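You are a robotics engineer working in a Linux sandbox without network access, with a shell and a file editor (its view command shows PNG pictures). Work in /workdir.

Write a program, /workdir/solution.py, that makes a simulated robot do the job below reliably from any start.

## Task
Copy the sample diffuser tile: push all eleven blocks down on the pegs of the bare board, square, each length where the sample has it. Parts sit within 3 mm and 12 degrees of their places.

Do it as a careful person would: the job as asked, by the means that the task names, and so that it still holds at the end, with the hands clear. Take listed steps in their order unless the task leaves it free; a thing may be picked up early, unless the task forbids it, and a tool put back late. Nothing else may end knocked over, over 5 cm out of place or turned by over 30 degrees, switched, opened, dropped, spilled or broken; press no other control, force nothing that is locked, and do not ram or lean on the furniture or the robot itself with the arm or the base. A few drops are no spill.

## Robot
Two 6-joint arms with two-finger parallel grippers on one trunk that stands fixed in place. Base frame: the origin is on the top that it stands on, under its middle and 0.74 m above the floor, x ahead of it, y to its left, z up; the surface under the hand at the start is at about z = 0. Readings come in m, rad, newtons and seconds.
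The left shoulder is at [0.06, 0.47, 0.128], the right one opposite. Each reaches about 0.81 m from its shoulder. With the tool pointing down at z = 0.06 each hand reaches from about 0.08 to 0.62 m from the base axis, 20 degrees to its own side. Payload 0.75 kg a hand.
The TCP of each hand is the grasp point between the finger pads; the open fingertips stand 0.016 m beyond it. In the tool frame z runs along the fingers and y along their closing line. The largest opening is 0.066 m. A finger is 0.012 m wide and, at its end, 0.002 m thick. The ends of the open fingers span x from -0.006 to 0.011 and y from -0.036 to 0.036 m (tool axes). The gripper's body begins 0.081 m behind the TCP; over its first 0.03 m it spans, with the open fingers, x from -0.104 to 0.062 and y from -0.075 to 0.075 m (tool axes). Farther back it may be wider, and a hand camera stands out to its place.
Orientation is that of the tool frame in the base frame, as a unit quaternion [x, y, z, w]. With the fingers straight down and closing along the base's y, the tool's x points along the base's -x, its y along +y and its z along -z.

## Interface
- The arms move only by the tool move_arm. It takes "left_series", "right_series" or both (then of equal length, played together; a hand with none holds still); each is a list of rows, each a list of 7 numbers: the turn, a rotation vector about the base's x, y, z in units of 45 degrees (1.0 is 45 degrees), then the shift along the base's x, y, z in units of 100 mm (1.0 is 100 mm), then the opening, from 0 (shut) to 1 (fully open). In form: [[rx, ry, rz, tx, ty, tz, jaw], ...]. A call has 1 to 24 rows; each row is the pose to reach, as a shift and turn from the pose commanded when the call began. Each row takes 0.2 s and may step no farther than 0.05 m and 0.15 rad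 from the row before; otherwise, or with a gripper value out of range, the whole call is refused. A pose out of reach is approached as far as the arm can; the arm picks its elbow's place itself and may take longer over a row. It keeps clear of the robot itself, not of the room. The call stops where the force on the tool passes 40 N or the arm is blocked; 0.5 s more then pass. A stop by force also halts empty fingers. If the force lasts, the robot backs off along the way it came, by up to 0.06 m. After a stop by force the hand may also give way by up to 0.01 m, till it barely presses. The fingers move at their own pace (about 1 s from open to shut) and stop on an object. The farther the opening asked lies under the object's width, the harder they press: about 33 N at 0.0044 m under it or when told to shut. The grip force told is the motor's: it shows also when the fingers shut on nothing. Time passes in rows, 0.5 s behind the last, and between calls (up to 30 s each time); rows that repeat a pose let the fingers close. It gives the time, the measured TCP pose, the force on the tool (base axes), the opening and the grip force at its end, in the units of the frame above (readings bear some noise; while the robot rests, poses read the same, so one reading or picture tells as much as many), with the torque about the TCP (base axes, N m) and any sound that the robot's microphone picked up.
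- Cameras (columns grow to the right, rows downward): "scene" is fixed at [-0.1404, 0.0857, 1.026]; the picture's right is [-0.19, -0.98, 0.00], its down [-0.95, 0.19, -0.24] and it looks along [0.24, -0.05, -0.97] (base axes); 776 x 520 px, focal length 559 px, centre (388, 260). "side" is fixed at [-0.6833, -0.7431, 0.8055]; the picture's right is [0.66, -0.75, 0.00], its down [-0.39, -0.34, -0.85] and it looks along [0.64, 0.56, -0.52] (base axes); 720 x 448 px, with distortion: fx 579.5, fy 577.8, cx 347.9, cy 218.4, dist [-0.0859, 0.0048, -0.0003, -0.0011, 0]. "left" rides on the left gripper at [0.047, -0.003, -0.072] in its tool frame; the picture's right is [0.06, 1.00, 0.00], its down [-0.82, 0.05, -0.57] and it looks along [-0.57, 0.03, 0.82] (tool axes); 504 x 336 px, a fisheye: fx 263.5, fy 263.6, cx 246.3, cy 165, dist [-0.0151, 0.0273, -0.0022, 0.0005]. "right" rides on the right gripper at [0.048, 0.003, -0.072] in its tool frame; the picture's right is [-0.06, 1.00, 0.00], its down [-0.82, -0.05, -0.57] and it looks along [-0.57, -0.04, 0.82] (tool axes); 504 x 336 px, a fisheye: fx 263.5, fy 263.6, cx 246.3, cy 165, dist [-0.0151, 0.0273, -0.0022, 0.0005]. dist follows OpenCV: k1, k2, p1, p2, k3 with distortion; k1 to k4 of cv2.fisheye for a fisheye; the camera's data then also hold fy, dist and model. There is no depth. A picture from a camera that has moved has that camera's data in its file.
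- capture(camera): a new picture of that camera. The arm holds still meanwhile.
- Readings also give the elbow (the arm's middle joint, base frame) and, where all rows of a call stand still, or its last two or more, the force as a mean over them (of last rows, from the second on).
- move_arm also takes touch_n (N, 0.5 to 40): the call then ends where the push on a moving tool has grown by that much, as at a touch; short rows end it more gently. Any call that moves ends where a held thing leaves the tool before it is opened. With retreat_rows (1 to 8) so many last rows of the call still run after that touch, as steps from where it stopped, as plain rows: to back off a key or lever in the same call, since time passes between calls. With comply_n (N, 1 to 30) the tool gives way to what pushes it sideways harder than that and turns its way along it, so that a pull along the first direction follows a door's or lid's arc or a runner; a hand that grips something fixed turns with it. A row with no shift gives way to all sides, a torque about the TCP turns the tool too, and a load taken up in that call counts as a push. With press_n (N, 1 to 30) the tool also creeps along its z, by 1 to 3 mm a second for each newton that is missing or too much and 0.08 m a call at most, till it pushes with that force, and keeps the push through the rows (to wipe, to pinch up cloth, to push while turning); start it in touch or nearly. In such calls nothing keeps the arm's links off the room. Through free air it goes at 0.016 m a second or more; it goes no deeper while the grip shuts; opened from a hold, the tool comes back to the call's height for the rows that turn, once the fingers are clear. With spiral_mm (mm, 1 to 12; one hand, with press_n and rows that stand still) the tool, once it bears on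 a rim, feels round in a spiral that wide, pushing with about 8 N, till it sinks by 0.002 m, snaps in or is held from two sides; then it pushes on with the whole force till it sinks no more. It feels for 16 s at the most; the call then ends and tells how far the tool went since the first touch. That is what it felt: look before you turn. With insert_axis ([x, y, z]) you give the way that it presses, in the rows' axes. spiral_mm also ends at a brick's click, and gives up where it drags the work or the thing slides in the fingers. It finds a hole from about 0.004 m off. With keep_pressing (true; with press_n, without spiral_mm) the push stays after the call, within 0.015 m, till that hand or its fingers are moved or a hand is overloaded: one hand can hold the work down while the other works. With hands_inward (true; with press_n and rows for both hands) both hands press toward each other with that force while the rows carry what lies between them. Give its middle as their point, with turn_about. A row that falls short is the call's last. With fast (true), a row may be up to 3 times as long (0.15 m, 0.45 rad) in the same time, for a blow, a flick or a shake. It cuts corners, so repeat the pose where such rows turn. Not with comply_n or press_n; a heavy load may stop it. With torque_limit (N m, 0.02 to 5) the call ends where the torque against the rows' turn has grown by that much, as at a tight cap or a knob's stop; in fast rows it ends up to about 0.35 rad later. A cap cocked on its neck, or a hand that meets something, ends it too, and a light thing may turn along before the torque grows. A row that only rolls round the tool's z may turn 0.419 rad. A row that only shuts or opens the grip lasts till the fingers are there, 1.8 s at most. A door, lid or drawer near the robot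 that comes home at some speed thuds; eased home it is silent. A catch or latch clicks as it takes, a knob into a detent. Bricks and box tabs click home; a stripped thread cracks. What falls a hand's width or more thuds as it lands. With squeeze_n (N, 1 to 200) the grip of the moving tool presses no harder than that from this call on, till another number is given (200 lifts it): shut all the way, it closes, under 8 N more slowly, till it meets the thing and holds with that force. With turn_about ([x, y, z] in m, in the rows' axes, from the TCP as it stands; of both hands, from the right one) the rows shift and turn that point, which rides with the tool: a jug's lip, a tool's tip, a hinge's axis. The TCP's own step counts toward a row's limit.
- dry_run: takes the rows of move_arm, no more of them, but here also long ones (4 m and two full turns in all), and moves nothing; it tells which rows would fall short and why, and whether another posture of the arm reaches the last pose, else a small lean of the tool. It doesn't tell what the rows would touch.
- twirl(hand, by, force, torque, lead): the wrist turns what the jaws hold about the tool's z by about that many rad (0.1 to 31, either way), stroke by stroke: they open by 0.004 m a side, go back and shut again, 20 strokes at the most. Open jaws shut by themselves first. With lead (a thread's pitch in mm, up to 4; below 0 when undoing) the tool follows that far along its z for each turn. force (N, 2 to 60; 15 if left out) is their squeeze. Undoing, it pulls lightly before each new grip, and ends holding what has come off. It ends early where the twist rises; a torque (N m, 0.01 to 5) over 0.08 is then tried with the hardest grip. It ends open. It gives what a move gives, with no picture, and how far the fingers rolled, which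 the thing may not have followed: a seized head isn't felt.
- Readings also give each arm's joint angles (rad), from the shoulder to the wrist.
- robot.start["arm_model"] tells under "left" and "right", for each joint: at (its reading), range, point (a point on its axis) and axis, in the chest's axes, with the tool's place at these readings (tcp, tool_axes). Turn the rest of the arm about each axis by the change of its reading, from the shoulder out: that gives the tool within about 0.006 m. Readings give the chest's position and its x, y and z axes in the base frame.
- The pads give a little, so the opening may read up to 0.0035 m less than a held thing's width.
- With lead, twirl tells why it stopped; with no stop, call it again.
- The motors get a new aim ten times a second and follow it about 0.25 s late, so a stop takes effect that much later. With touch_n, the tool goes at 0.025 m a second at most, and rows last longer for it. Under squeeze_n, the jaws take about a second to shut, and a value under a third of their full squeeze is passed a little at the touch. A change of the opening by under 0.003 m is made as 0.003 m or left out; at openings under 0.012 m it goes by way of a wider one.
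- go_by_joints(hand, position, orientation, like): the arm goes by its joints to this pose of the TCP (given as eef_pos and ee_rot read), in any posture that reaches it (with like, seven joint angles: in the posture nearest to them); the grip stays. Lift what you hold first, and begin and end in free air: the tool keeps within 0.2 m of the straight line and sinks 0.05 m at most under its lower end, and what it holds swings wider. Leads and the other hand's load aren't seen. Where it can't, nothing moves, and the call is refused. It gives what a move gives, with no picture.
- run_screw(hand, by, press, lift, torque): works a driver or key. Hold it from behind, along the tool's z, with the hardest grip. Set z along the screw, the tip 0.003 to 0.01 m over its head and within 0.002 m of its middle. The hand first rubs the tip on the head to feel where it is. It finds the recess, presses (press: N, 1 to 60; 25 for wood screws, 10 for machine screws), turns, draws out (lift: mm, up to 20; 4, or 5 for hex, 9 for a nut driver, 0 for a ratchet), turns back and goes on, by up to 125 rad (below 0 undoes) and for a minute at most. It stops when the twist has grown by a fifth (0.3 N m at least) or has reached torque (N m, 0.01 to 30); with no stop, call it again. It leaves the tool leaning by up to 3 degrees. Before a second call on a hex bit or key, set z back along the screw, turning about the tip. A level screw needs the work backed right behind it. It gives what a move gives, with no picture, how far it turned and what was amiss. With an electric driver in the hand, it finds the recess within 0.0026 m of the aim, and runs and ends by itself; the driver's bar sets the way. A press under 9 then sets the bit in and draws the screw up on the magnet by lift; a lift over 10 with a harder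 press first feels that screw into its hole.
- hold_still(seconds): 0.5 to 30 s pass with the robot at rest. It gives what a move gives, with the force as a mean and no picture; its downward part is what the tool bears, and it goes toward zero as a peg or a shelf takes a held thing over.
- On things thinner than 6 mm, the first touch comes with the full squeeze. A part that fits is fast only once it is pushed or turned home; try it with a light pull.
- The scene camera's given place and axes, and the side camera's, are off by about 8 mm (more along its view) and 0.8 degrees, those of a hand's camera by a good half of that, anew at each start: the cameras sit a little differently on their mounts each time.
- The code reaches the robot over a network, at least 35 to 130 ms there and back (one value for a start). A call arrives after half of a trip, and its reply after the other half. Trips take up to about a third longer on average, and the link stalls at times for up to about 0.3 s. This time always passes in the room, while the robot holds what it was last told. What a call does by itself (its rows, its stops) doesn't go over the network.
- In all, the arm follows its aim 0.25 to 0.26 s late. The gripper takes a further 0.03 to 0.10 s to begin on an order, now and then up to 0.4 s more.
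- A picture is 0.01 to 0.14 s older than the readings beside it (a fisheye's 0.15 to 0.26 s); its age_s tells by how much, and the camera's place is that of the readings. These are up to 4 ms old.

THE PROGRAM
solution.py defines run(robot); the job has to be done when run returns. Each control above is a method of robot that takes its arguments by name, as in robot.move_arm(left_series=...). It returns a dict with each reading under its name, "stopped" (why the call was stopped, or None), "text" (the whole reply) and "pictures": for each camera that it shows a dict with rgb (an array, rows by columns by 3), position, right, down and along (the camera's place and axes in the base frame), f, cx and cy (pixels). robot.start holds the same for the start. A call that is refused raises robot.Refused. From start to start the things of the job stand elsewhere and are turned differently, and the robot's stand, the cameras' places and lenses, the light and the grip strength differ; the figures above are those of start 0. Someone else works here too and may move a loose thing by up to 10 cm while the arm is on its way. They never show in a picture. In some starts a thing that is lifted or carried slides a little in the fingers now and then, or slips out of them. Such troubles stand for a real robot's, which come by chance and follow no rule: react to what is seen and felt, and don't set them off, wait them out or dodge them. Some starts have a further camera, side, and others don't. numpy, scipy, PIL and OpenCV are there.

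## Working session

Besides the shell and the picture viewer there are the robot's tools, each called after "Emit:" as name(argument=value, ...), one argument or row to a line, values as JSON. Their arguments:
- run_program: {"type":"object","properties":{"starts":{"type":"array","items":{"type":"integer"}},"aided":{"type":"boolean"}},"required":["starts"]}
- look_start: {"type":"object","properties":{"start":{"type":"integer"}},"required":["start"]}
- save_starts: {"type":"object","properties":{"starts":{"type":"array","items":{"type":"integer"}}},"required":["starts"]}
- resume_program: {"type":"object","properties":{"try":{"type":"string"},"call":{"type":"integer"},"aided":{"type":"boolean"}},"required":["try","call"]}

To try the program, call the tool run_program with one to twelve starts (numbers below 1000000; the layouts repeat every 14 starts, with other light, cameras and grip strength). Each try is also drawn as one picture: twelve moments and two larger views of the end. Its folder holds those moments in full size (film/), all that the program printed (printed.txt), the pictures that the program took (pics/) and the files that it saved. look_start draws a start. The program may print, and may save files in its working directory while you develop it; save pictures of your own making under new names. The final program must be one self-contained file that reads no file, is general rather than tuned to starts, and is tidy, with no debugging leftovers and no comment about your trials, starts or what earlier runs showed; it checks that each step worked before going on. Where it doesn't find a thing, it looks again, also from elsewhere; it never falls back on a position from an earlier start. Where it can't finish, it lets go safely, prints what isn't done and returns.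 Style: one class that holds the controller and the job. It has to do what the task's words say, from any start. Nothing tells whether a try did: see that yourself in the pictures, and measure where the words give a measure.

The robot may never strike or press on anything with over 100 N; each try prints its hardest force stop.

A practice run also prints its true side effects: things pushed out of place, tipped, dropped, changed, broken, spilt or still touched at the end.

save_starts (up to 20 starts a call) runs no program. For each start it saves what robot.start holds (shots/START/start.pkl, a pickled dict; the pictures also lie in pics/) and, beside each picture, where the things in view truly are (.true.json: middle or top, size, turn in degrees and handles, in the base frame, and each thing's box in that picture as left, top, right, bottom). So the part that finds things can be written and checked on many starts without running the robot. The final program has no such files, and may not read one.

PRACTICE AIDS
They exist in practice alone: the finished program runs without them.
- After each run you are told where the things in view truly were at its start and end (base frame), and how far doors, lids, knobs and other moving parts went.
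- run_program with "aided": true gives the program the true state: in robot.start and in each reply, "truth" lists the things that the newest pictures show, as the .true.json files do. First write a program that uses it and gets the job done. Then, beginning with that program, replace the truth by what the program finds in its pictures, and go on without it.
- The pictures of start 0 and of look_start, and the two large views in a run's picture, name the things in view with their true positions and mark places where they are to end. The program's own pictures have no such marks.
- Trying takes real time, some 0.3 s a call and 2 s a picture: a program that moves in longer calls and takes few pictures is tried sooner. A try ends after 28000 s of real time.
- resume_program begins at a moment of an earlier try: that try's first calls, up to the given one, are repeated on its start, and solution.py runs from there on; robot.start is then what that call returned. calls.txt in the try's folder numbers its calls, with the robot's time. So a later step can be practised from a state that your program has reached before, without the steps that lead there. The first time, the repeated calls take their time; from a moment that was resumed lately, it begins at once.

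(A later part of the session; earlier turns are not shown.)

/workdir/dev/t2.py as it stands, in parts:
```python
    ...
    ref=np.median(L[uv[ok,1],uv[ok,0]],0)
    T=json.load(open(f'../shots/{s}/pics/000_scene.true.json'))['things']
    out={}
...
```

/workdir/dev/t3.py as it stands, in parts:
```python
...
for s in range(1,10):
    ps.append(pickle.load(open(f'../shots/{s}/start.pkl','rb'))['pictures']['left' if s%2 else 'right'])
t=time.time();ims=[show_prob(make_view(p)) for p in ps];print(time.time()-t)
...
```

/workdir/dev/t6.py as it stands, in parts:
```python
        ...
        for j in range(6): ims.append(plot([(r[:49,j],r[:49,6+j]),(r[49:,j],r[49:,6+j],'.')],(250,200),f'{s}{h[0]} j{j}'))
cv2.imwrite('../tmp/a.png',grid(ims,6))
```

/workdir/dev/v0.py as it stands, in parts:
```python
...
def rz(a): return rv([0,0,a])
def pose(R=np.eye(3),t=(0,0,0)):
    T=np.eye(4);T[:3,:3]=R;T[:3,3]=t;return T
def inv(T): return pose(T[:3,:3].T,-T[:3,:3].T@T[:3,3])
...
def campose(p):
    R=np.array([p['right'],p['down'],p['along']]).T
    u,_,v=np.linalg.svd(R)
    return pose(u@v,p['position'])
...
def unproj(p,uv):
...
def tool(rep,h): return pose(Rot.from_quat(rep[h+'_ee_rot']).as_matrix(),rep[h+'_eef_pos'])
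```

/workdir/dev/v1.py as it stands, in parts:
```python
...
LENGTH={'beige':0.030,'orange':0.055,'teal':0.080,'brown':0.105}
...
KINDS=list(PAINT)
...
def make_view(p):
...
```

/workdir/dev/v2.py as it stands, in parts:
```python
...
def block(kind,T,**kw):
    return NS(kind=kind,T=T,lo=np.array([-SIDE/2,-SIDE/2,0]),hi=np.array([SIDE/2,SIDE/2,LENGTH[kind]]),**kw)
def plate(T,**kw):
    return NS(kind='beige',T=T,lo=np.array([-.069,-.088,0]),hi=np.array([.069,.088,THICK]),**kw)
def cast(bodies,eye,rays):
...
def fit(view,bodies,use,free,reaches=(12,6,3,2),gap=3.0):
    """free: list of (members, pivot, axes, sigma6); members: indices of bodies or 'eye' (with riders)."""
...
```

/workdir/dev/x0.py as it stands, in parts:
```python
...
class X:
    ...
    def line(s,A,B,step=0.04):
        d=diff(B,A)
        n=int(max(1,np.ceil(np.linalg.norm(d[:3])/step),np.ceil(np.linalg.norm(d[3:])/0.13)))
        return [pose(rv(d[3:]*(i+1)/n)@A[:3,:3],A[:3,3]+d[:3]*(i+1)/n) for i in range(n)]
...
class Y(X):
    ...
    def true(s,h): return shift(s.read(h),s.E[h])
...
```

```bash
cd /workdir; python3 -c "
import cv2,numpy as np
P='runs/007_start1/pics/'
a=[cv2.imread(P+f'{i:03d}_right.png') for i in (6,10,15)]
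b=[cv2.imread(P+f'{i:03d}_left.png') for i in (36,40,45)]
cv2.imwrite('tmp/a.png',np.vstack([np.hstack(a),np.hstack(b)]))
a=[cv2.imread(P+f'{i:03d}_side.png') for i in (20,23,26,50)]
cv2.imwrite('tmp/b.png',np.vstack([np.hstack(a[:2]),np.hstack(a[2:])]))
"; tail -40 runs/007_start1/printed.txt | cut -c1-200
```

```text
(0.02, 0.09, 0.1) 0 every row is in reach
(0.02, 0.09, 0.1) -45 every row is in reach
(0.02, 0.09, 0.1) -90 every row is in reach
(0.02, 0.09, 0.1) -135 left hand would fall short: row 2 (row 2: the arm would meet the robot's body; short by 0.106 m and 0.0 rad; no clear posture reaches the last pose from here; it does with the t
(0.02, 0.09, 0.1) -180 every row is in reach
(0.02, 0.09, 0.1) 45 every row is in reach
(0.02, 0.09, 0.1) 90 left hand would fall short: row 1, 2 (row 1: joint 6 at its end (1 is at the shoulder); short by 0.026 m and 0.157 rad; another posture of the arm reaches the last pose)
(0.0, 0.08, 0.05) 0 left hand would fall short: row 2 (row 2: the arm would meet the robot's body; short by 0.073 m and 0.0 rad; no clear posture reaches the last pose from here; it does with the tool
(0.0, 0.08, 0.05) -45 left hand would fall short: row 2 (row 2: the arm would meet the robot's body; short by 0.116 m and 0.0 rad; no clear posture reaches the last pose from here; it does with the to
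(0.0, 0.08, 0.05) -90 left hand would fall short: row 2 (row 2: the arm would meet the robot's body; short by 0.057 m and 0.0 rad; no clear posture reaches the last pose from here; it does with the to
(0.0, 0.08, 0.05) -135 left hand would fall short: row 1, 2 (row 1: the arm would meet the robot's body; short by 0.017 m and 0.14 rad; no clear posture reaches the last pose from here; it does with t
(0.0, 0.08, 0.05) -180 left hand would fall short: row 2 (row 2: the arm would meet the robot's body; short by 0.082 m and 0.0 rad; no clear posture reaches the last pose from here; it does with the t
(0.0, 0.08, 0.05) 45 left hand would fall short: row 2 (row 2: the arm would meet the robot's body; short by 0.008 m and 0.0 rad; no clear posture reaches the last pose from here; it does with the too
(0.0, 0.08, 0.05) 90 left hand would fall short: row 1, 2 (row 1: joint 6 at its end (1 is at the shoulder); short by 0.035 m and 0.192 rad; no clear posture reaches the last pose from here; it does w
(-0.03, 0.09, 0.05) 0 left hand would fall short: row 2 (row 2: the arm would meet the robot's body; short by 0.131 m and 0.0 rad; no clear posture reaches the last pose from here; it does with the to
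(-0.03, 0.09, 0.05) -45 every row is in reach
(-0.03, 0.09, 0.05) -90 left hand would fall short: row 2 (row 2: the arm would meet the robot's body; short by 0.151 m and 0.0 rad; no clear posture reaches the last pose from here; it does with the 
(-0.03, 0.09, 0.05) -135 left hand would fall short: row 1, 2 (row 1: the arm would meet the robot's body; short by 0.029 m and 0.209 rad; another posture of the arm reaches the last pose)
(-0.03, 0.09, 0.05) -180 left hand would fall short: row 2 (row 2: the arm would meet the robot's body; short by 0.141 m and 0.0 rad; no clear posture reaches the last pose from here; it does with the
(-0.03, 0.09, 0.05) 45 every row is in reach
(-0.03, 0.09, 0.05) 90 left hand would fall short: row 1, 2 (row 1: joint 6 at its end (1 is at the shoulder); short by 0.048 m and 0.244 rad; another posture of the arm reaches the last pose)
(0.1, 0.0, 0.05) 0 every row is in reach
(0.1, 0.0, 0.05) -45 every row is in reach
(0.1, 0.0, 0.05) -90 every row is in reach
(0.1, 0.0, 0.05) -135 every row is in reach
(0.1, 0.0, 0.05) -180 left hand would fall short: row 2 (row 2: the arm would meet the robot's body; short by 0.016 m and 0.0 rad; no clear posture reaches the last pose from here; it does with the to
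(0.1, 0.0, 0.05) 45 every row is in reach
(0.1, 0.0, 0.05) 90 every row is in reach
(0.09, 0.0, 0.12) 0 every row is in reach
(0.09, 0.0, 0.12) -45 every row is in reach
(0.09, 0.0, 0.12) -90 every row is in reach
(0.09, 0.0, 0.12) -135 every row is in reach
(0.09, 0.0, 0.12) -180 every row is in reach
(0.09, 0.0, 0.12) 45 every row is in reach
(0.09, 0.0, 0.12) 90 left hand would fall short: row 2 (row 2: joint 6 at its end (1 is at the shoulder); short by 0.06 m and 0.017 rad; no clear posture reaches the last pose from here; it does with 
{'stopped': None, 'text': 'left hand would fall short: row 2 (row 2: joint 6 at its end (1 is at the shoulder); short by 0.06 m and 0.017 rad; no clear posture reaches the last pose from here; it does
```

View /workdir/tmp/a.png

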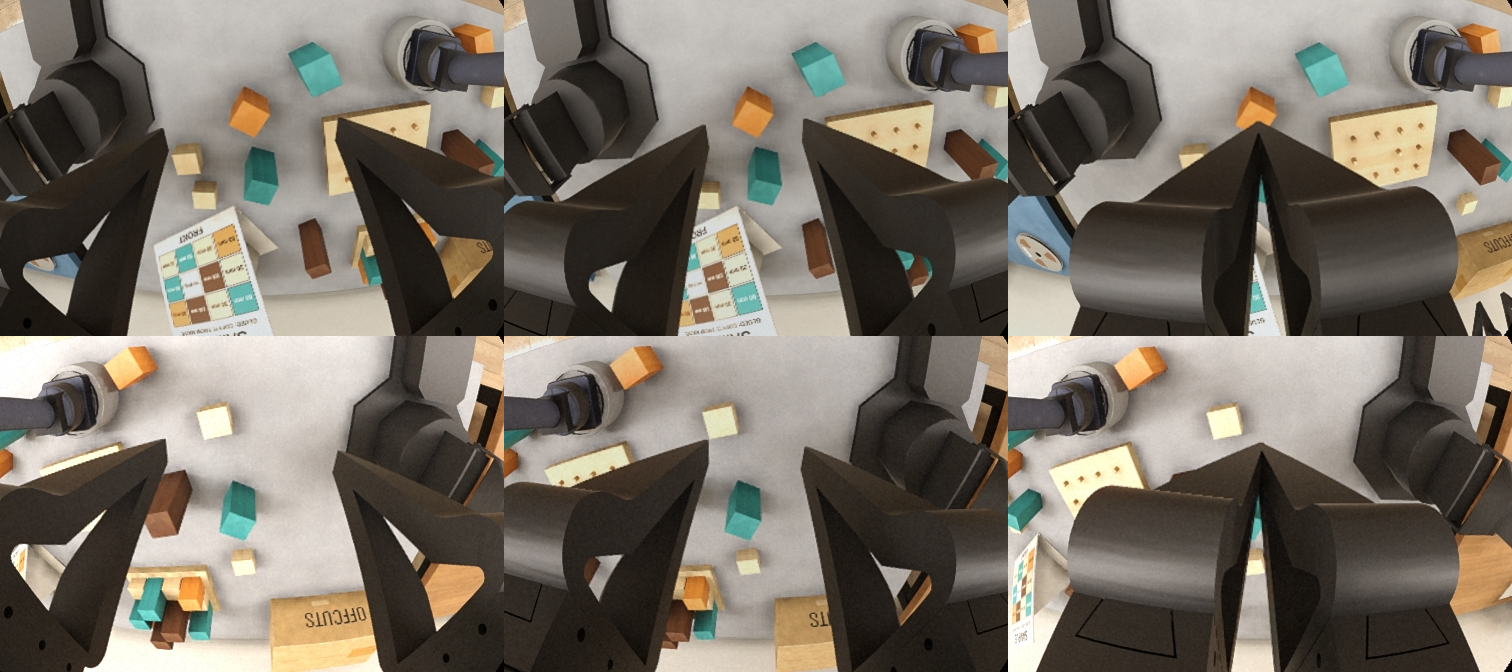

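View /workdir/tmp/b.png

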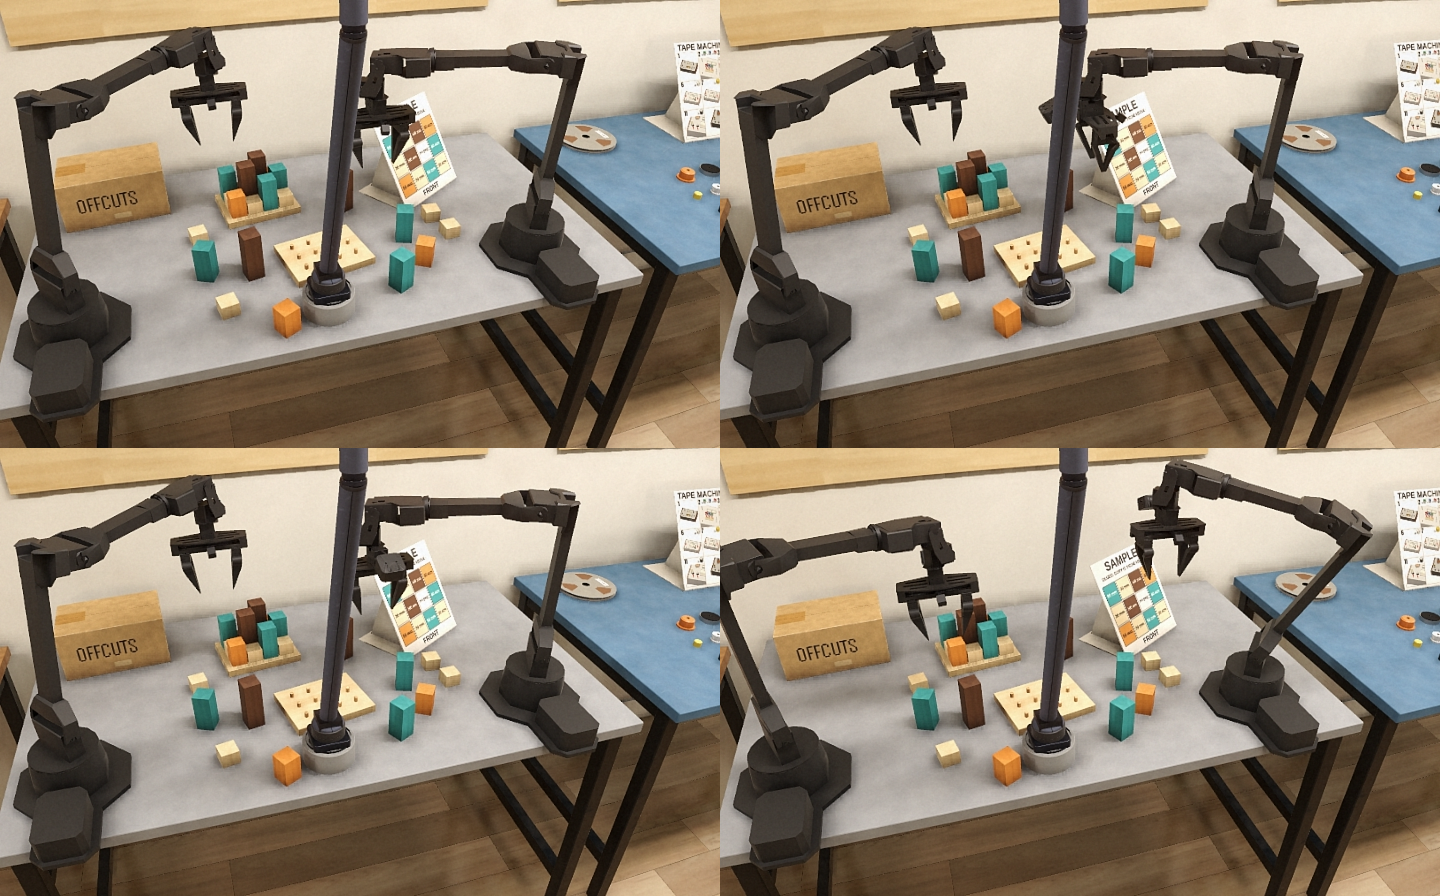

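Emit:
save_starts(
  starts=[14,15,16,17,18,19,20,21,22,23,24,25,26,27,28,29,30,31,32,33],
)

```text
shots/14: start.pkl, pics/000_scene.true.json, pics/000_right.true.json, pics/000_left.true.json, pics/000_side.true.json
shots/15: start.pkl, pics/000_scene.true.json, pics/000_right.true.json, pics/000_left.true.json, pics/000_side.true.json
shots/16: start.pkl, pics/000_scene.true.json, pics/000_right.true.json, pics/000_left.true.json, pics/000_side.true.json
shots/17: start.pkl, pics/000_scene.true.json, pics/000_right.true.json, pics/000_left.true.json, pics/000_side.true.json
shots/18: start.pkl, pics/000_scene.true.json, pics/000_right.true.json, pics/000_left.true.json, pics/000_side.true.json
shots/19: start.pkl, pics/000_scene.true.json, pics/000_right.true.json, pics/000_left.true.json, pics/000_side.true.json
shots/20: start.pkl, pics/000_scene.true.json, pics/000_right.true.json, pics/000_left.true.json, pics/000_side.true.json
shots/21: start.pkl, pics/000_scene.true.json, pics/000_right.true.json, pics/000_left.true.json, pics/000_side.true.json
shots/22: start.pkl, pics/000_scene.true.json, pics/000_right.true.json, pics/000_left.true.json, pics/000_side.true.json
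shots/23: start.pkl, pics/000_scene.true.json, pics/000_right.true.json, pics/000_left.true.json, pics/000_side.true.json
shots/24: start.pkl, pics/000_scene.true.json, pics/000_right.true.json, pics/000_left.true.json, pics/000_side.true.json
shots/25: start.pkl, pics/000_scene.true.json, pics/000_right.true.json, pics/000_left.true.json, pics/000_side.true.json
shots/26: start.pkl, pics/000_scene.true.json, pics/000_right.true.json, pics/000_left.true.json, pics/000_side.true.json
shots/27: start.pkl, pics/000_scene.true.json, pics/000_right.true.json, pics/000_left.true.json, pics/000_side.true.json
shots/28: start.pkl, pics/000_scene.true.json, pics/000_right.true.json, pics/000_left.true.json, pics/000_side.true.json
shots/29: start.pkl, pics/000_scene.true.json, pics/000_right.true.json, pics/000_left.true.json, pics/000_side.true.json
shots/30: start.pkl, pics/000_scene.true.json, pics/000_right.true.json, pics/000_left.true.json, pics/000_side.true.json
shots/31: start.pkl, pics/000_scene.true.json, pics/000_right.true.json, pics/000_left.true.json, pics/000_side.true.json
shots/32: start.pkl, pics/000_scene.true.json, pics/000_right.true.json, pics/000_left.true.json, pics/000_side.true.json
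shots/33: start.pkl, pics/000_scene.true.json, pics/000_right.true.json, pics/000_left.true.json, pics/000_side.true.json
```

Emit:
save_starts(
  starts=[34,35,36,37,38,39,40,41,42,43,44,45,46,47,48,49,50,51,52,53],
)

```text
shots/34: start.pkl, pics/000_scene.true.json, pics/000_right.true.json, pics/000_left.true.json, pics/000_side.true.json
shots/35: start.pkl, pics/000_scene.true.json, pics/000_right.true.json, pics/000_left.true.json, pics/000_side.true.json
shots/36: start.pkl, pics/000_scene.true.json, pics/000_right.true.json, pics/000_left.true.json, pics/000_side.true.json
shots/37: start.pkl, pics/000_scene.true.json, pics/000_right.true.json, pics/000_left.true.json, pics/000_side.true.json
shots/38: start.pkl, pics/000_scene.true.json, pics/000_right.true.json, pics/000_left.true.json, pics/000_side.true.json
shots/39: start.pkl, pics/000_scene.true.json, pics/000_right.true.json, pics/000_left.true.json, pics/000_side.true.json
shots/40: start.pkl, pics/000_scene.true.json, pics/000_right.true.json, pics/000_left.true.json, pics/000_side.true.json
shots/41: start.pkl, pics/000_scene.true.json, pics/000_right.true.json, pics/000_left.true.json, pics/000_side.true.json
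shots/42: start.pkl, pics/000_scene.true.json, pics/000_right.true.json, pics/000_left.true.json, pics/000_side.true.json
shots/43: start.pkl, pics/000_scene.true.json, pics/000_right.true.json, pics/000_left.true.json, pics/000_side.true.json
shots/44: start.pkl, pics/000_scene.true.json, pics/000_right.true.json, pics/000_left.true.json, pics/000_side.true.json
shots/45: start.pkl, pics/000_scene.true.json, pics/000_right.true.json, pics/000_left.true.json, pics/000_side.true.json
shots/46: start.pkl, pics/000_scene.true.json, pics/000_right.true.json, pics/000_left.true.json, pics/000_side.true.json
shots/47: start.pkl, pics/000_scene.true.json, pics/000_right.true.json, pics/000_left.true.json, pics/000_side.true.json
shots/48: start.pkl, pics/000_scene.true.json, pics/000_right.true.json, pics/000_left.true.json, pics/000_side.true.json
shots/49: start.pkl, pics/000_scene.true.json, pics/000_right.true.json, pics/000_left.true.json, pics/000_side.true.json
shots/50: start.pkl, pics/000_scene.true.json, pics/000_right.true.json, pics/000_left.true.json, pics/000_side.true.json
shots/51: start.pkl, pics/000_scene.true.json, pics/000_right.true.json, pics/000_left.true.json, pics/000_side.true.json
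shots/52: start.pkl, pics/000_scene.true.json, pics/000_right.true.json, pics/000_left.true.json, pics/000_side.true.json
shots/53: start.pkl, pics/000_scene.true.json, pics/000_right.true.json, pics/000_left.true.json, pics/000_side.true.json
```

```bash
cd /workdir; python3 -c "
import cv2,numpy as np
ims=[cv2.resize(cv2.imread(f'shots/{s}/pics/000_right.png'),None,fx=.42,fy=.42,interpolation=cv2.INTER_AREA) for s in range(54)]
cv2.imwrite('tmp/a.png',np.vstack([np.hstack(ims[i:i+7]) for i in range(0,49,7)]))
ims=[cv2.resize(cv2.imread(f'shots/{s}/pics/000_scene.png'),None,fx=.28,fy=.28,interpolation=cv2.INTER_AREA) for s in range(54)]
cv2.imwrite('tmp/b.png',np.vstack([np.hstack(ims[i:i+7]) for i in range(0,49,7)]))
import json
for s in (0,14,28,42,1,15):
    t=json.load(open(f'shots/{s}/pics/000_scene.true.json'))['things']
    print(s,[(x['centre'][:2],x['yaw']) for x in t[:4]])
"
```

```text
0 [([0.162, -0.006], -65.0), ([0.02, 0.186], -102.0), ([0.089, -0.236], -75.0), ([0.25, -0.155], -76.0)]
14 [([0.162, -0.006], -65.0), ([0.02, 0.186], -102.0), ([0.089, -0.236], -75.0), ([0.25, -0.155], -76.0)]
28 [([0.162, -0.006], -65.0), ([0.02, 0.186], -102.0), ([0.089, -0.236], -75.0), ([0.25, -0.155], -76.0)]
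42 [([0.162, -0.006], -65.0), ([0.02, 0.186], -102.0), ([0.089, -0.236], -75.0), ([0.25, -0.155], -76.0)]
1 [([0.159, -0.03], -79.0), ([-0.033, 0.087], -63.0), ([0.164, -0.324], -87.0), ([0.177, -0.219], -110.0)]
15 [([0.159, -0.03], -79.0), ([-0.033, 0.087], -63.0), ([0.164, -0.324], -87.0), ([0.177, -0.219], -110.0)]
```

View /workdir/tmp/a.png

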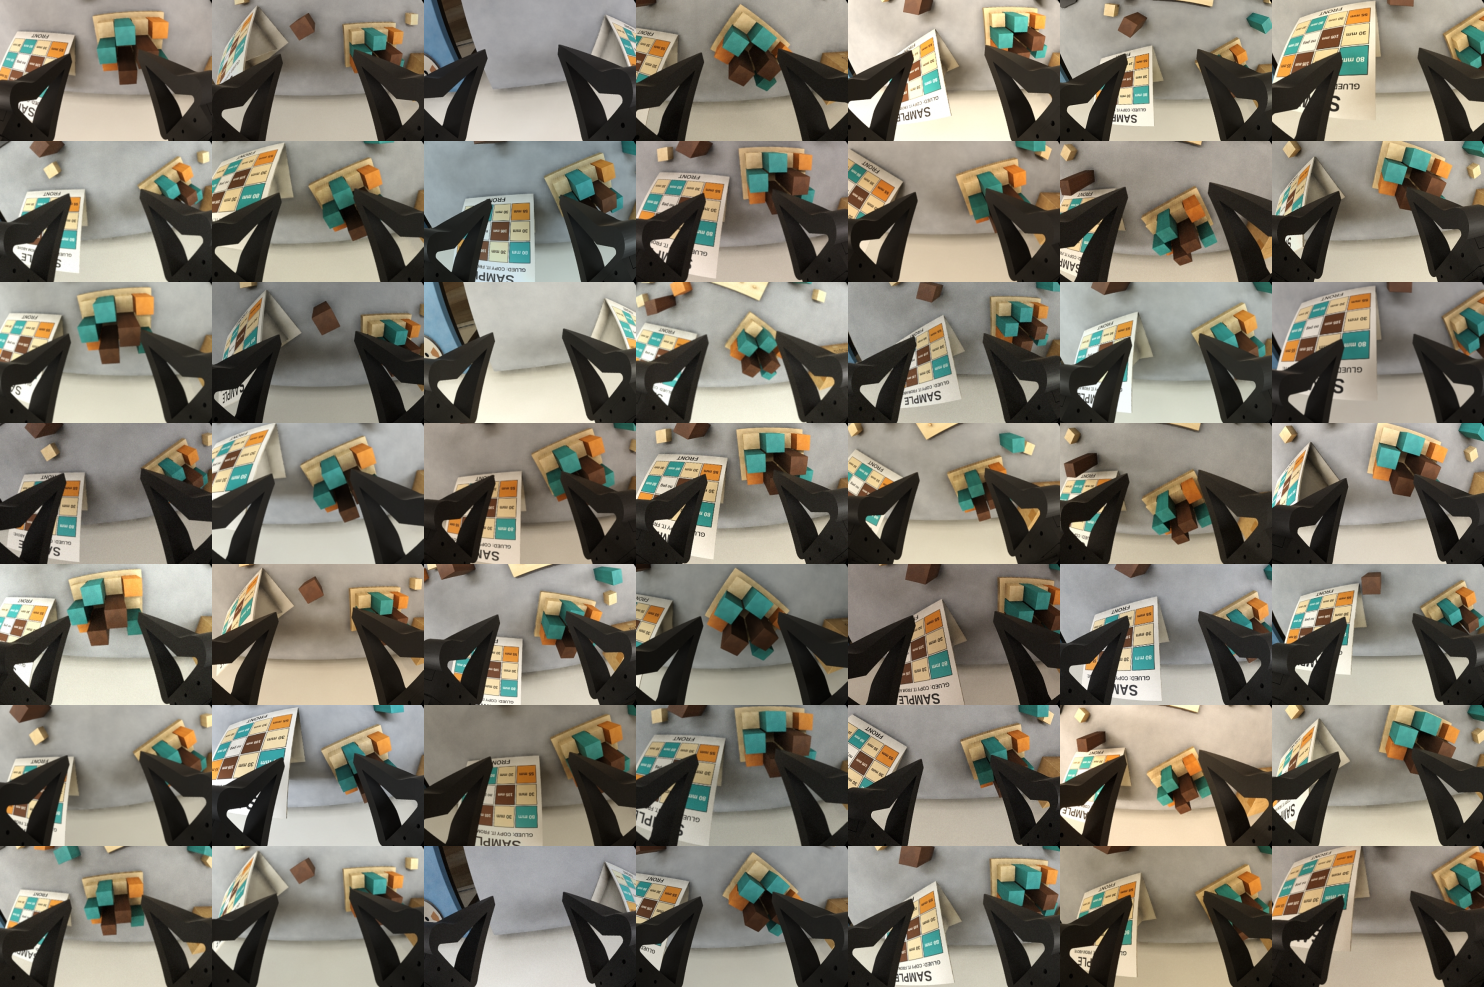

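View /workdir/tmp/b.png

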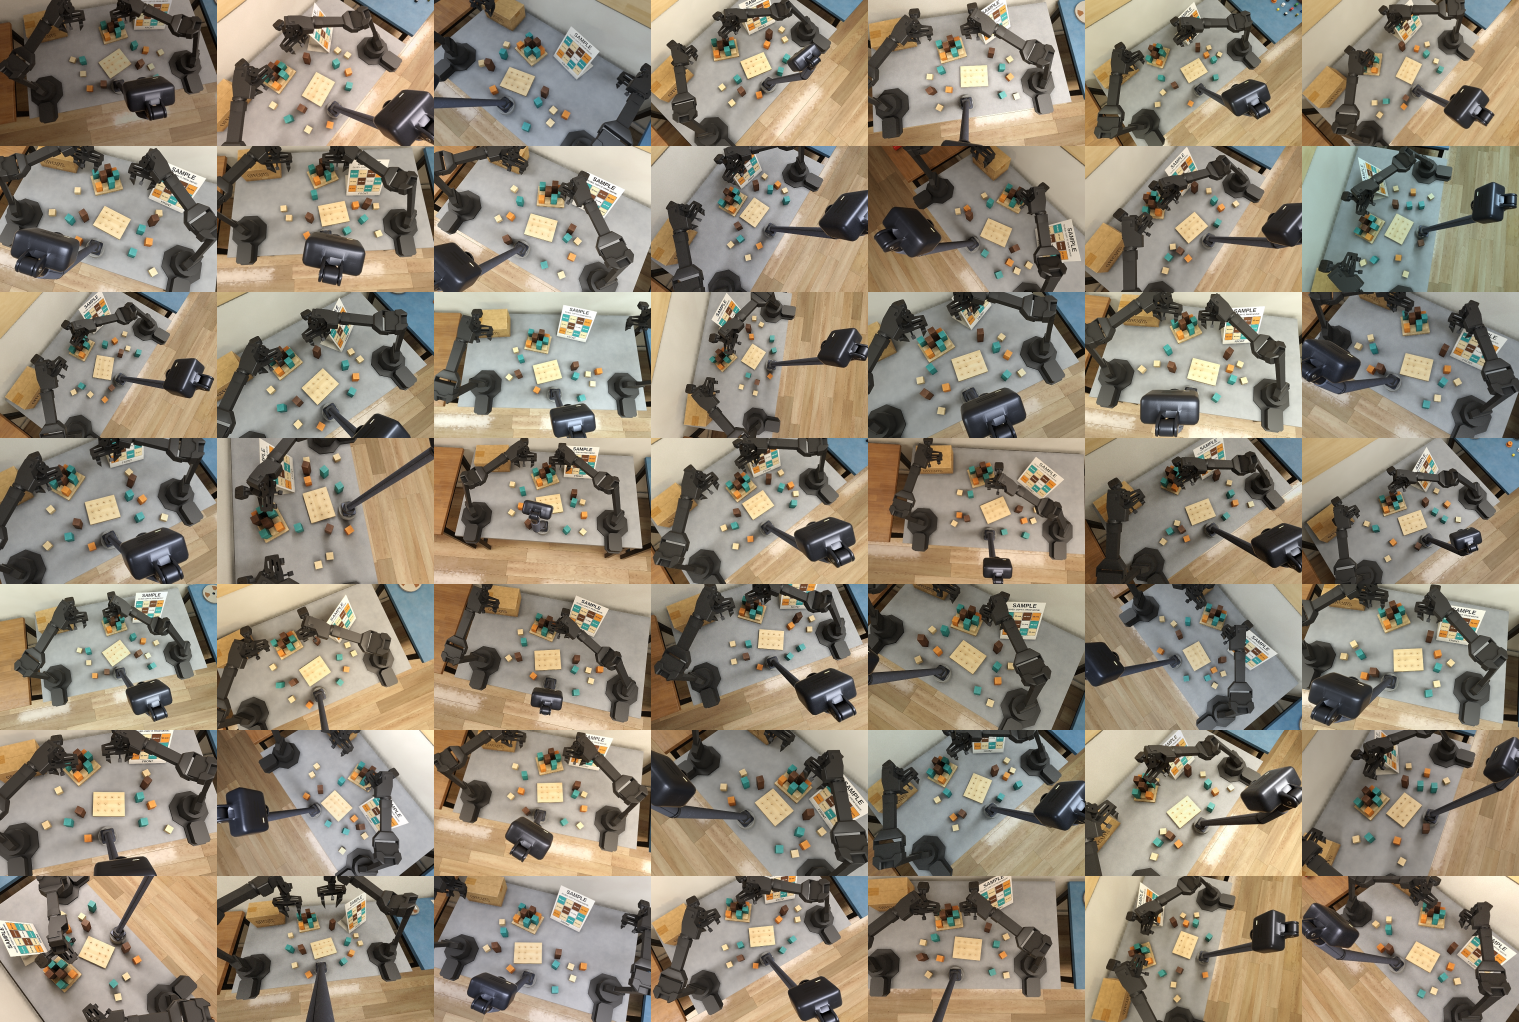

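```bash
cd /workdir/dev; cat > t7.py <<'EOF'
from v2 import *
import pickle,json
def bodies_of(truth):
    B=[]
    for t in truth:
        if 'board' in t['name']: B.insert(0,plate(pose(rz(np.radians(t['yaw']+90)),t['centre'][:2]+[0])))
        if 'block' in t['name']:
            kind=[k for k,l in LENGTH.items() if abs(l-t['size'][2])<.002][0]
            B.append(block(kind,pose(rz(np.radians(t['yaw'])),t['centre'][:2]+[0])))
    return B
if __name__=='__main__':
  out=[];errs=[]
  for s in range(54):
    st=pickle.load(open(f'../shots/{s}/start.pkl','rb'))
    B=bodies_of(json.load(open(f'../shots/{s}/pics/000_scene.true.json'))['things'])
    v=make_view(st['pictures']['scene'])
    res=fit(v,B,list(range(len(B))),[(['eye'],v.T[:3,3],np.eye(3),np.r_[[.015]*3,[.02]*3])],reaches=(20,12,6,3,2))
    g=res.good.mean()
    errs.append(np.r_[res.x[0]*[1e3,1e3,1e3,57.3,57.3,57.3],g,res.rms])
    h,w=v.rgb.shape[:2]
    uv=np.stack(np.meshgrid(np.arange(w),np.arange(h)),-1).reshape(-1,2)
    who=cast(B,v.T[:3,3],unproj(v.p,uv)@v.T[:3,:3].T)[1].reshape(h,w)
    for f in np.unique(who):
        if f<0: continue
        m=cv2.erode((who==f).astype(np.uint8),np.ones((5,5)))>0
        a,b=res.share[f//3]
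        if m.sum()>8 and a>.6*b:
            out.append(np.r_[s,KINDS.index(B[f//3].kind),f%3,np.median(v.p['rgb'][m],0),np.median(v.F[m],0),v.white])
  np.set_printoptions(precision=2,suppress=True,linewidth=200)
  errs=np.array(errs);print(errs.std(0),np.abs(errs).max(0),np.sort(errs[:,6])[:8])
  out=np.array(out);np.save('../tmp/col.npy',out)
  im=np.full((900,1500,3),255,np.uint8)
  col={1:(0,180,180),2:(0,100,255),3:(0,0,120),4:(160,160,0)}
  for o in out:
    clip=o[3:6].max()>245
    for x,y,ox in ((o[6],o[7],0),):
        cv2.circle(im,(int(450+x*350),int(800-y*700)),3,col[int(o[1])],1 if clip else -1)
    cv2.circle(im,(int(900+(o[7]+o[6])*350),int(200-o[8]*300)),3,col[int(o[1])],1 if clip else -1)
  for t in np.arange(-1.2,1.3,.2):
    cv2.line(im,(int(450+t*350),0),(int(450+t*350),900),(200,200,200)) if t<.9 else 0;cv2.line(im,(0,int(800-t*700)),(760,int(800-t*700)),(200,200,200))
  cv2.imwrite('../tmp/a.png',im)
  k=out[(out[:,1]==1)&(out[:,2]==2)]
  k=k[np.argsort(k[:,11])]
  print(k[::12,[0,3,4,5,6,7,8,9,10,11]])
EOF
time python3 t7.py
```

```text
[5.32 6.17 9.11 0.45 0.41 0.43 0.04 0.02] [16.28 14.64 22.78  1.22  1.51  1.32  0.99  0.3 ] [0.8  0.83 0.86 0.9  0.9  0.91 0.91 0.92]
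[[  0.   157.   141.   110.     0.03   0.19   0.26   0.07   0.06   4.67]
 [ 11.   213.   184.   136.     0.1    0.24   0.31   0.04   0.05   4.88]
 [ 26.   204.   179.   131.     0.1    0.24   0.25   0.02   0.06   4.91]
 [ 38.   217.   189.   140.     0.12   0.26   0.26   0.01   0.03   4.96]
 [ 33.   208.   191.   152.     0.12   0.24   0.26  -0.04  -0.02   4.97]
 [ 20.   225.   211.   173.     0.1    0.21   0.35  -0.03  -0.02   4.98]
 [ 13.   192.   200.   158.     0.1    0.24   0.23  -0.14  -0.01   5.  ]
 [ 49.   217.   182.   130.     0.12   0.28   0.16   0.05   0.05   5.02]
 [ 22.   246.   215.   163.     0.09   0.22   0.32   0.04   0.05   5.02]
 [ 31.   231.   204.   154.5    0.12   0.25   0.26   0.01   0.02   5.03]
 [ 14.   227.   200.   152.     0.1    0.24   0.23   0.02   0.03   5.04]
 [ 12.   216.   185.   133.     0.12   0.27   0.13   0.03   0.05   5.06]
 [ 15.   246.   223.   169.     0.11   0.24   0.3   -0.01   0.03   5.07]
 [  6.   246.   216.   162.     0.09   0.21   0.27   0.03   0.07   5.08]
 [  8.   244.   209.   152.     0.11   0.25   0.21   0.04   0.06   5.1 ]
 [ 44.   238.   211.   169.5    0.11   0.23   0.22   0.01  -0.02   5.13]
 [ 45.   255.   228.   172.     0.07   0.24   0.26   0.04   0.03   5.13]
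 [  3.   255.   235.   175.     0.05   0.24   0.26   0.03   0.05   5.14]
 [ 37.   255.   226.   168.     0.05   0.21   0.22   0.06   0.08   5.16]
 [ 42.   254.   250.   203.    -0.05   0.16   0.29   0.06   0.05   5.19]
 [ 40.   249.   247.   198.    -0.03   0.13   0.26   0.03   0.09   5.2 ]
 [ 50.   255.   251.   193.    -0.01   0.25   0.23   0.03   0.01   5.23]
 [ 19.   255.   239.   181.     0.06   0.21   0.19  -0.     0.05   5.24]]
real	0m44.930s
user	1m15.230s
sys	0m1.012s
```

View /workdir/tmp/a.png

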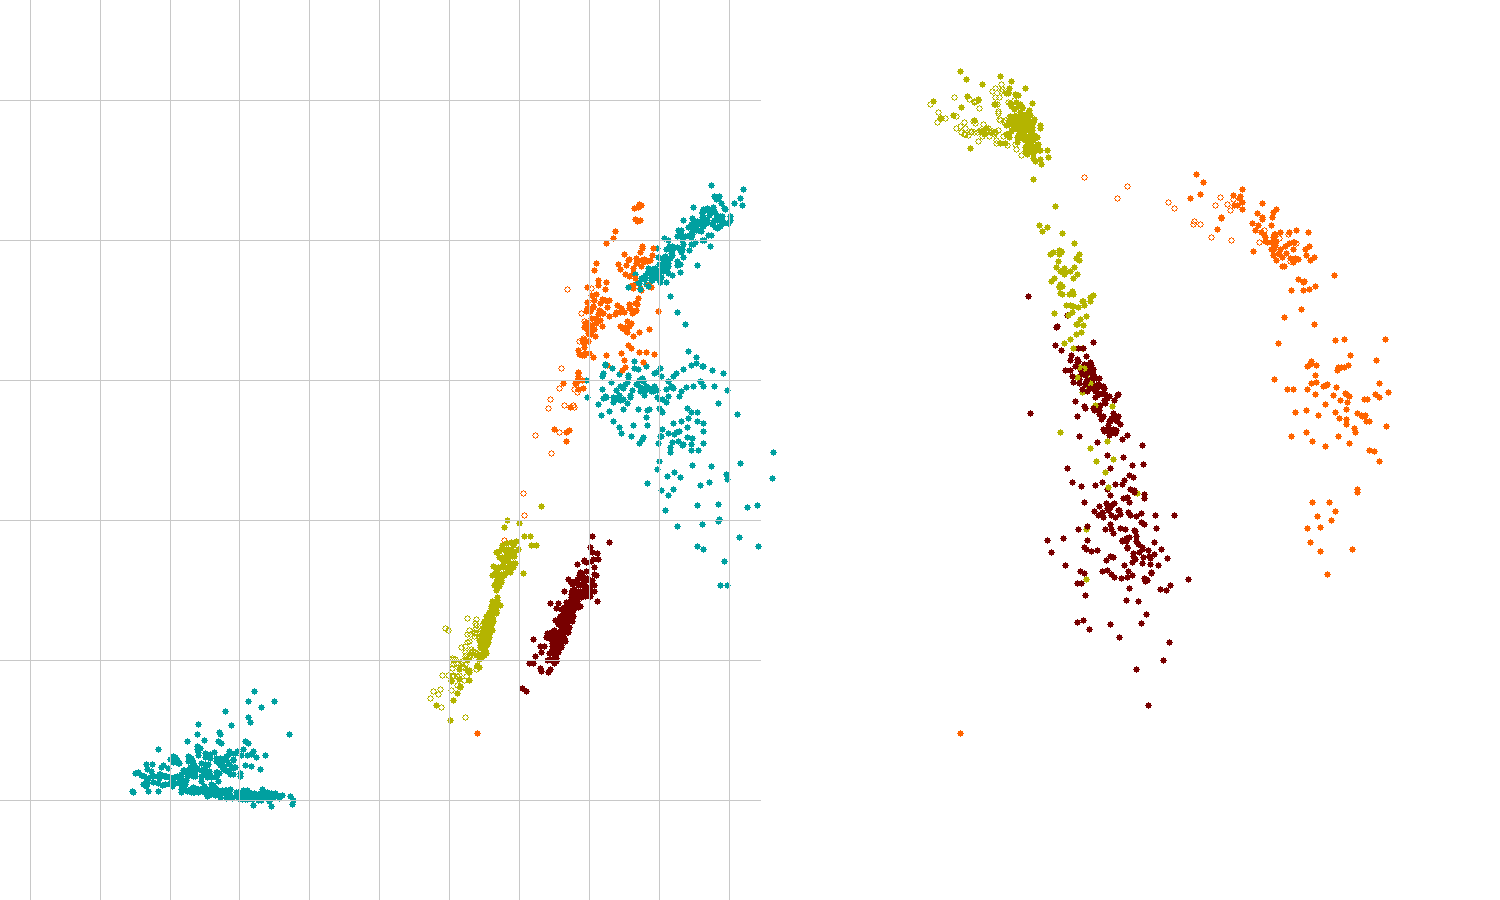

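```bash
cd /workdir; python3 -c "
import cv2,numpy as np
P='runs/007_start1/pics/'
def g(i):
    im=cv2.imread(P+f'{i:03d}_left.png')[80:,:270].astype(np.float32)
    im=(255*(im/255)**.55).astype(np.uint8)
    im=cv2.resize(im,None,fx=3,fy=3,interpolation=cv2.INTER_CUBIC)
    for x in range(0,270,20):
        cv2.line(im,(x*3+1,0),(x*3+1,8),(0,0,255));cv2.putText(im,str(x),(x*3-8,20),0,.35,(0,0,255))
        for y in range(80,336,20): cv2.circle(im,(x*3+1,(y-80)*3+1),1,(0,255,0),-1)
    for y in range(80,336,20): cv2.putText(im,str(y),(0,(y-80)*3+5),0,.35,(0,0,255))
    return im
cv2.imwrite('tmp/a.png',np.hstack([g(36),g(40)]))
import pickle
L=pickle.load(open('runs/007_start1/log.pkl','rb'))
for i in (6,8,10,13,15,17,36,38,40,43,45,47):
    h=L[i][1]['camera'];print(i,L[i-1][2][h+'_gripper_width'],end='; ')
p=L[36][2]['pictures']['left'];print({k:v for k,v in p.items() if k!='rgb'})
"
```

```text
Traceback (most recent call last):
  File "<string>", line 17, in <module>
    h=L[i][1]['camera'];print(i,L[i-1][2][h+'_gripper_width'],end='; ')
      ~~~~~~~^^^^^^^^^^
KeyError: 'camera'
```

View /workdir/tmp/a.png

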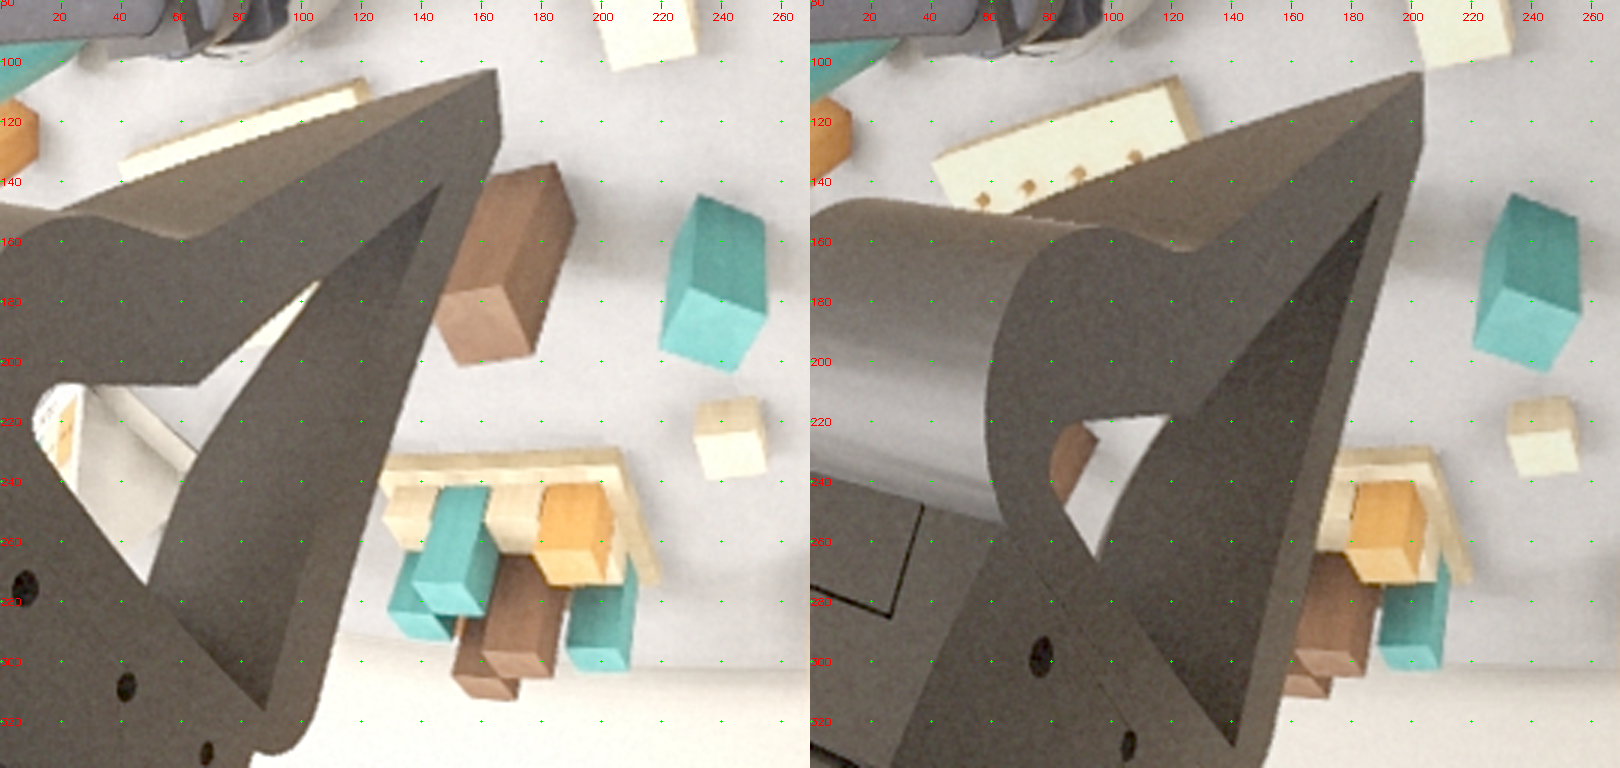

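```bash
cd /workdir/dev; cat > t8.py <<'EOF'
from v2 import *
import pickle
np.set_printoptions(precision=2,suppress=True,linewidth=200)
L=pickle.load(open('../runs/007_start1/log.pkl','rb'))
st=L[0][2]
caps=[(L[i-1][2],L[i][2]['pictures']['left']) for i in range(len(L)) if L[i][0]=='capture' and L[i][1]['camera']=='left']
print([r['left_gripper_width'] for r,p in caps]);print({k:v for k,v in caps[0][1].items() if k!='rgb'})
M=inv(tool(st,'left'))@campose(st['pictures']['left']);print(M[:3,3]*1000)
p=caps[0][1];w0,w1=caps[0][0]['left_gripper_width'],caps[2][0]['left_gripper_width']
def tri(a,b):
    r0=M[:3,:3]@unproj(p,a);r1=M[:3,:3]@unproj(p,b)
    s,res,*_=np.linalg.lstsq(np.c_[r0,-r1],[0,-(w0-w1)/2,0],rcond=None)
    return (M[:3,3]+s[0]*r0+[0,w0/2,0])*1000,np.sqrt(res)*1000
for a,b in (((164.8,102.3),(203.5,102.8)),((166.5,127),(204,128)),((62,158.5),(125,163)),((32,151.5),(96,155)),((147,140),(189.5,143.5)),((88,316),(141,328)),((65,207.5),(120,217)),((8,276),(77,299)),((42,308.5),(106,328))):
    print(a,*tri(a,b))
EOF
python3 t8.py; cd ..; python3 -c "
import cv2,numpy as np
P='runs/007_start1/pics/'
def g(n,x0):
    im=cv2.imread(P+n)[85:160,x0:x0+75].astype(np.float32)
    im=(255*(im/255)**.55).astype(np.uint8)
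    im=cv2.resize(im,None,fx=6,fy=6,interpolation=cv2.INTER_CUBIC)
    for x in range(0,75,10):
        cv2.putText(im,str(x+x0),(x*6-8,20),0,.35,(0,0,255))
        for y in range(90,160,10): cv2.circle(im,(x*6+3,(y-85)*6+3),1,(0,255,0),-1)
    for y in range(90,160,10): cv2.putText(im,str(y),(0,(y-85)*6+5),0,.35,(0,0,255))
    return im
cv2.imwrite('tmp/a.png',np.vstack([np.hstack([g('036_left.png',120),g('045_left.png',220),g('036_left.png',310)]),np.hstack([g('006_right.png',120),g('015_right.png',220),g('006_right.png',310)])]))"
```

```text
[0.0661, 0.0529, 0.0361, 0.0199, 0.0, 0.0655]
{'position': array([-0.05,  0.22,  0.33]), 'right': array([-0.06,  1.  ,  0.  ]), 'down': array([0.81, 0.05, 0.59]), 'along': array([ 0.59,  0.04, -0.81]), 'f': 263.5, 'cx': 246.3, 'cy': 165.0, 'fy': 263.6, 'dist': array([-0.02,  0.03, -0.  ,  0.  ]), 'model': 'fisheye', 'age_s': 0.203}
[ 46.18  -3.11 -70.63]
(164.8, 102.3) [ 9.61  1.13 20.31] [0.08]
(166.5, 127) [-0.26  1.37 18.94] [0.08]
(62, 158.5) [ 19.83  -5.65 -33.9 ] [0.2]
(32, 151.5) [ 24.62  -8.01 -38.91] [0.11]
(147, 140) [ 2.74 -1.16  3.28] [0.65]
(88, 316) [-17.04  -6.74 -50.85] [0.09]
(65, 207.5) [  7.17  -9.34 -35.42] [0.48]
(8, 276) [ 12.66  -7.23 -57.83] [0.17]
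(42, 308.5) [  0.71  -7.16 -57.7 ] [0.16]
```

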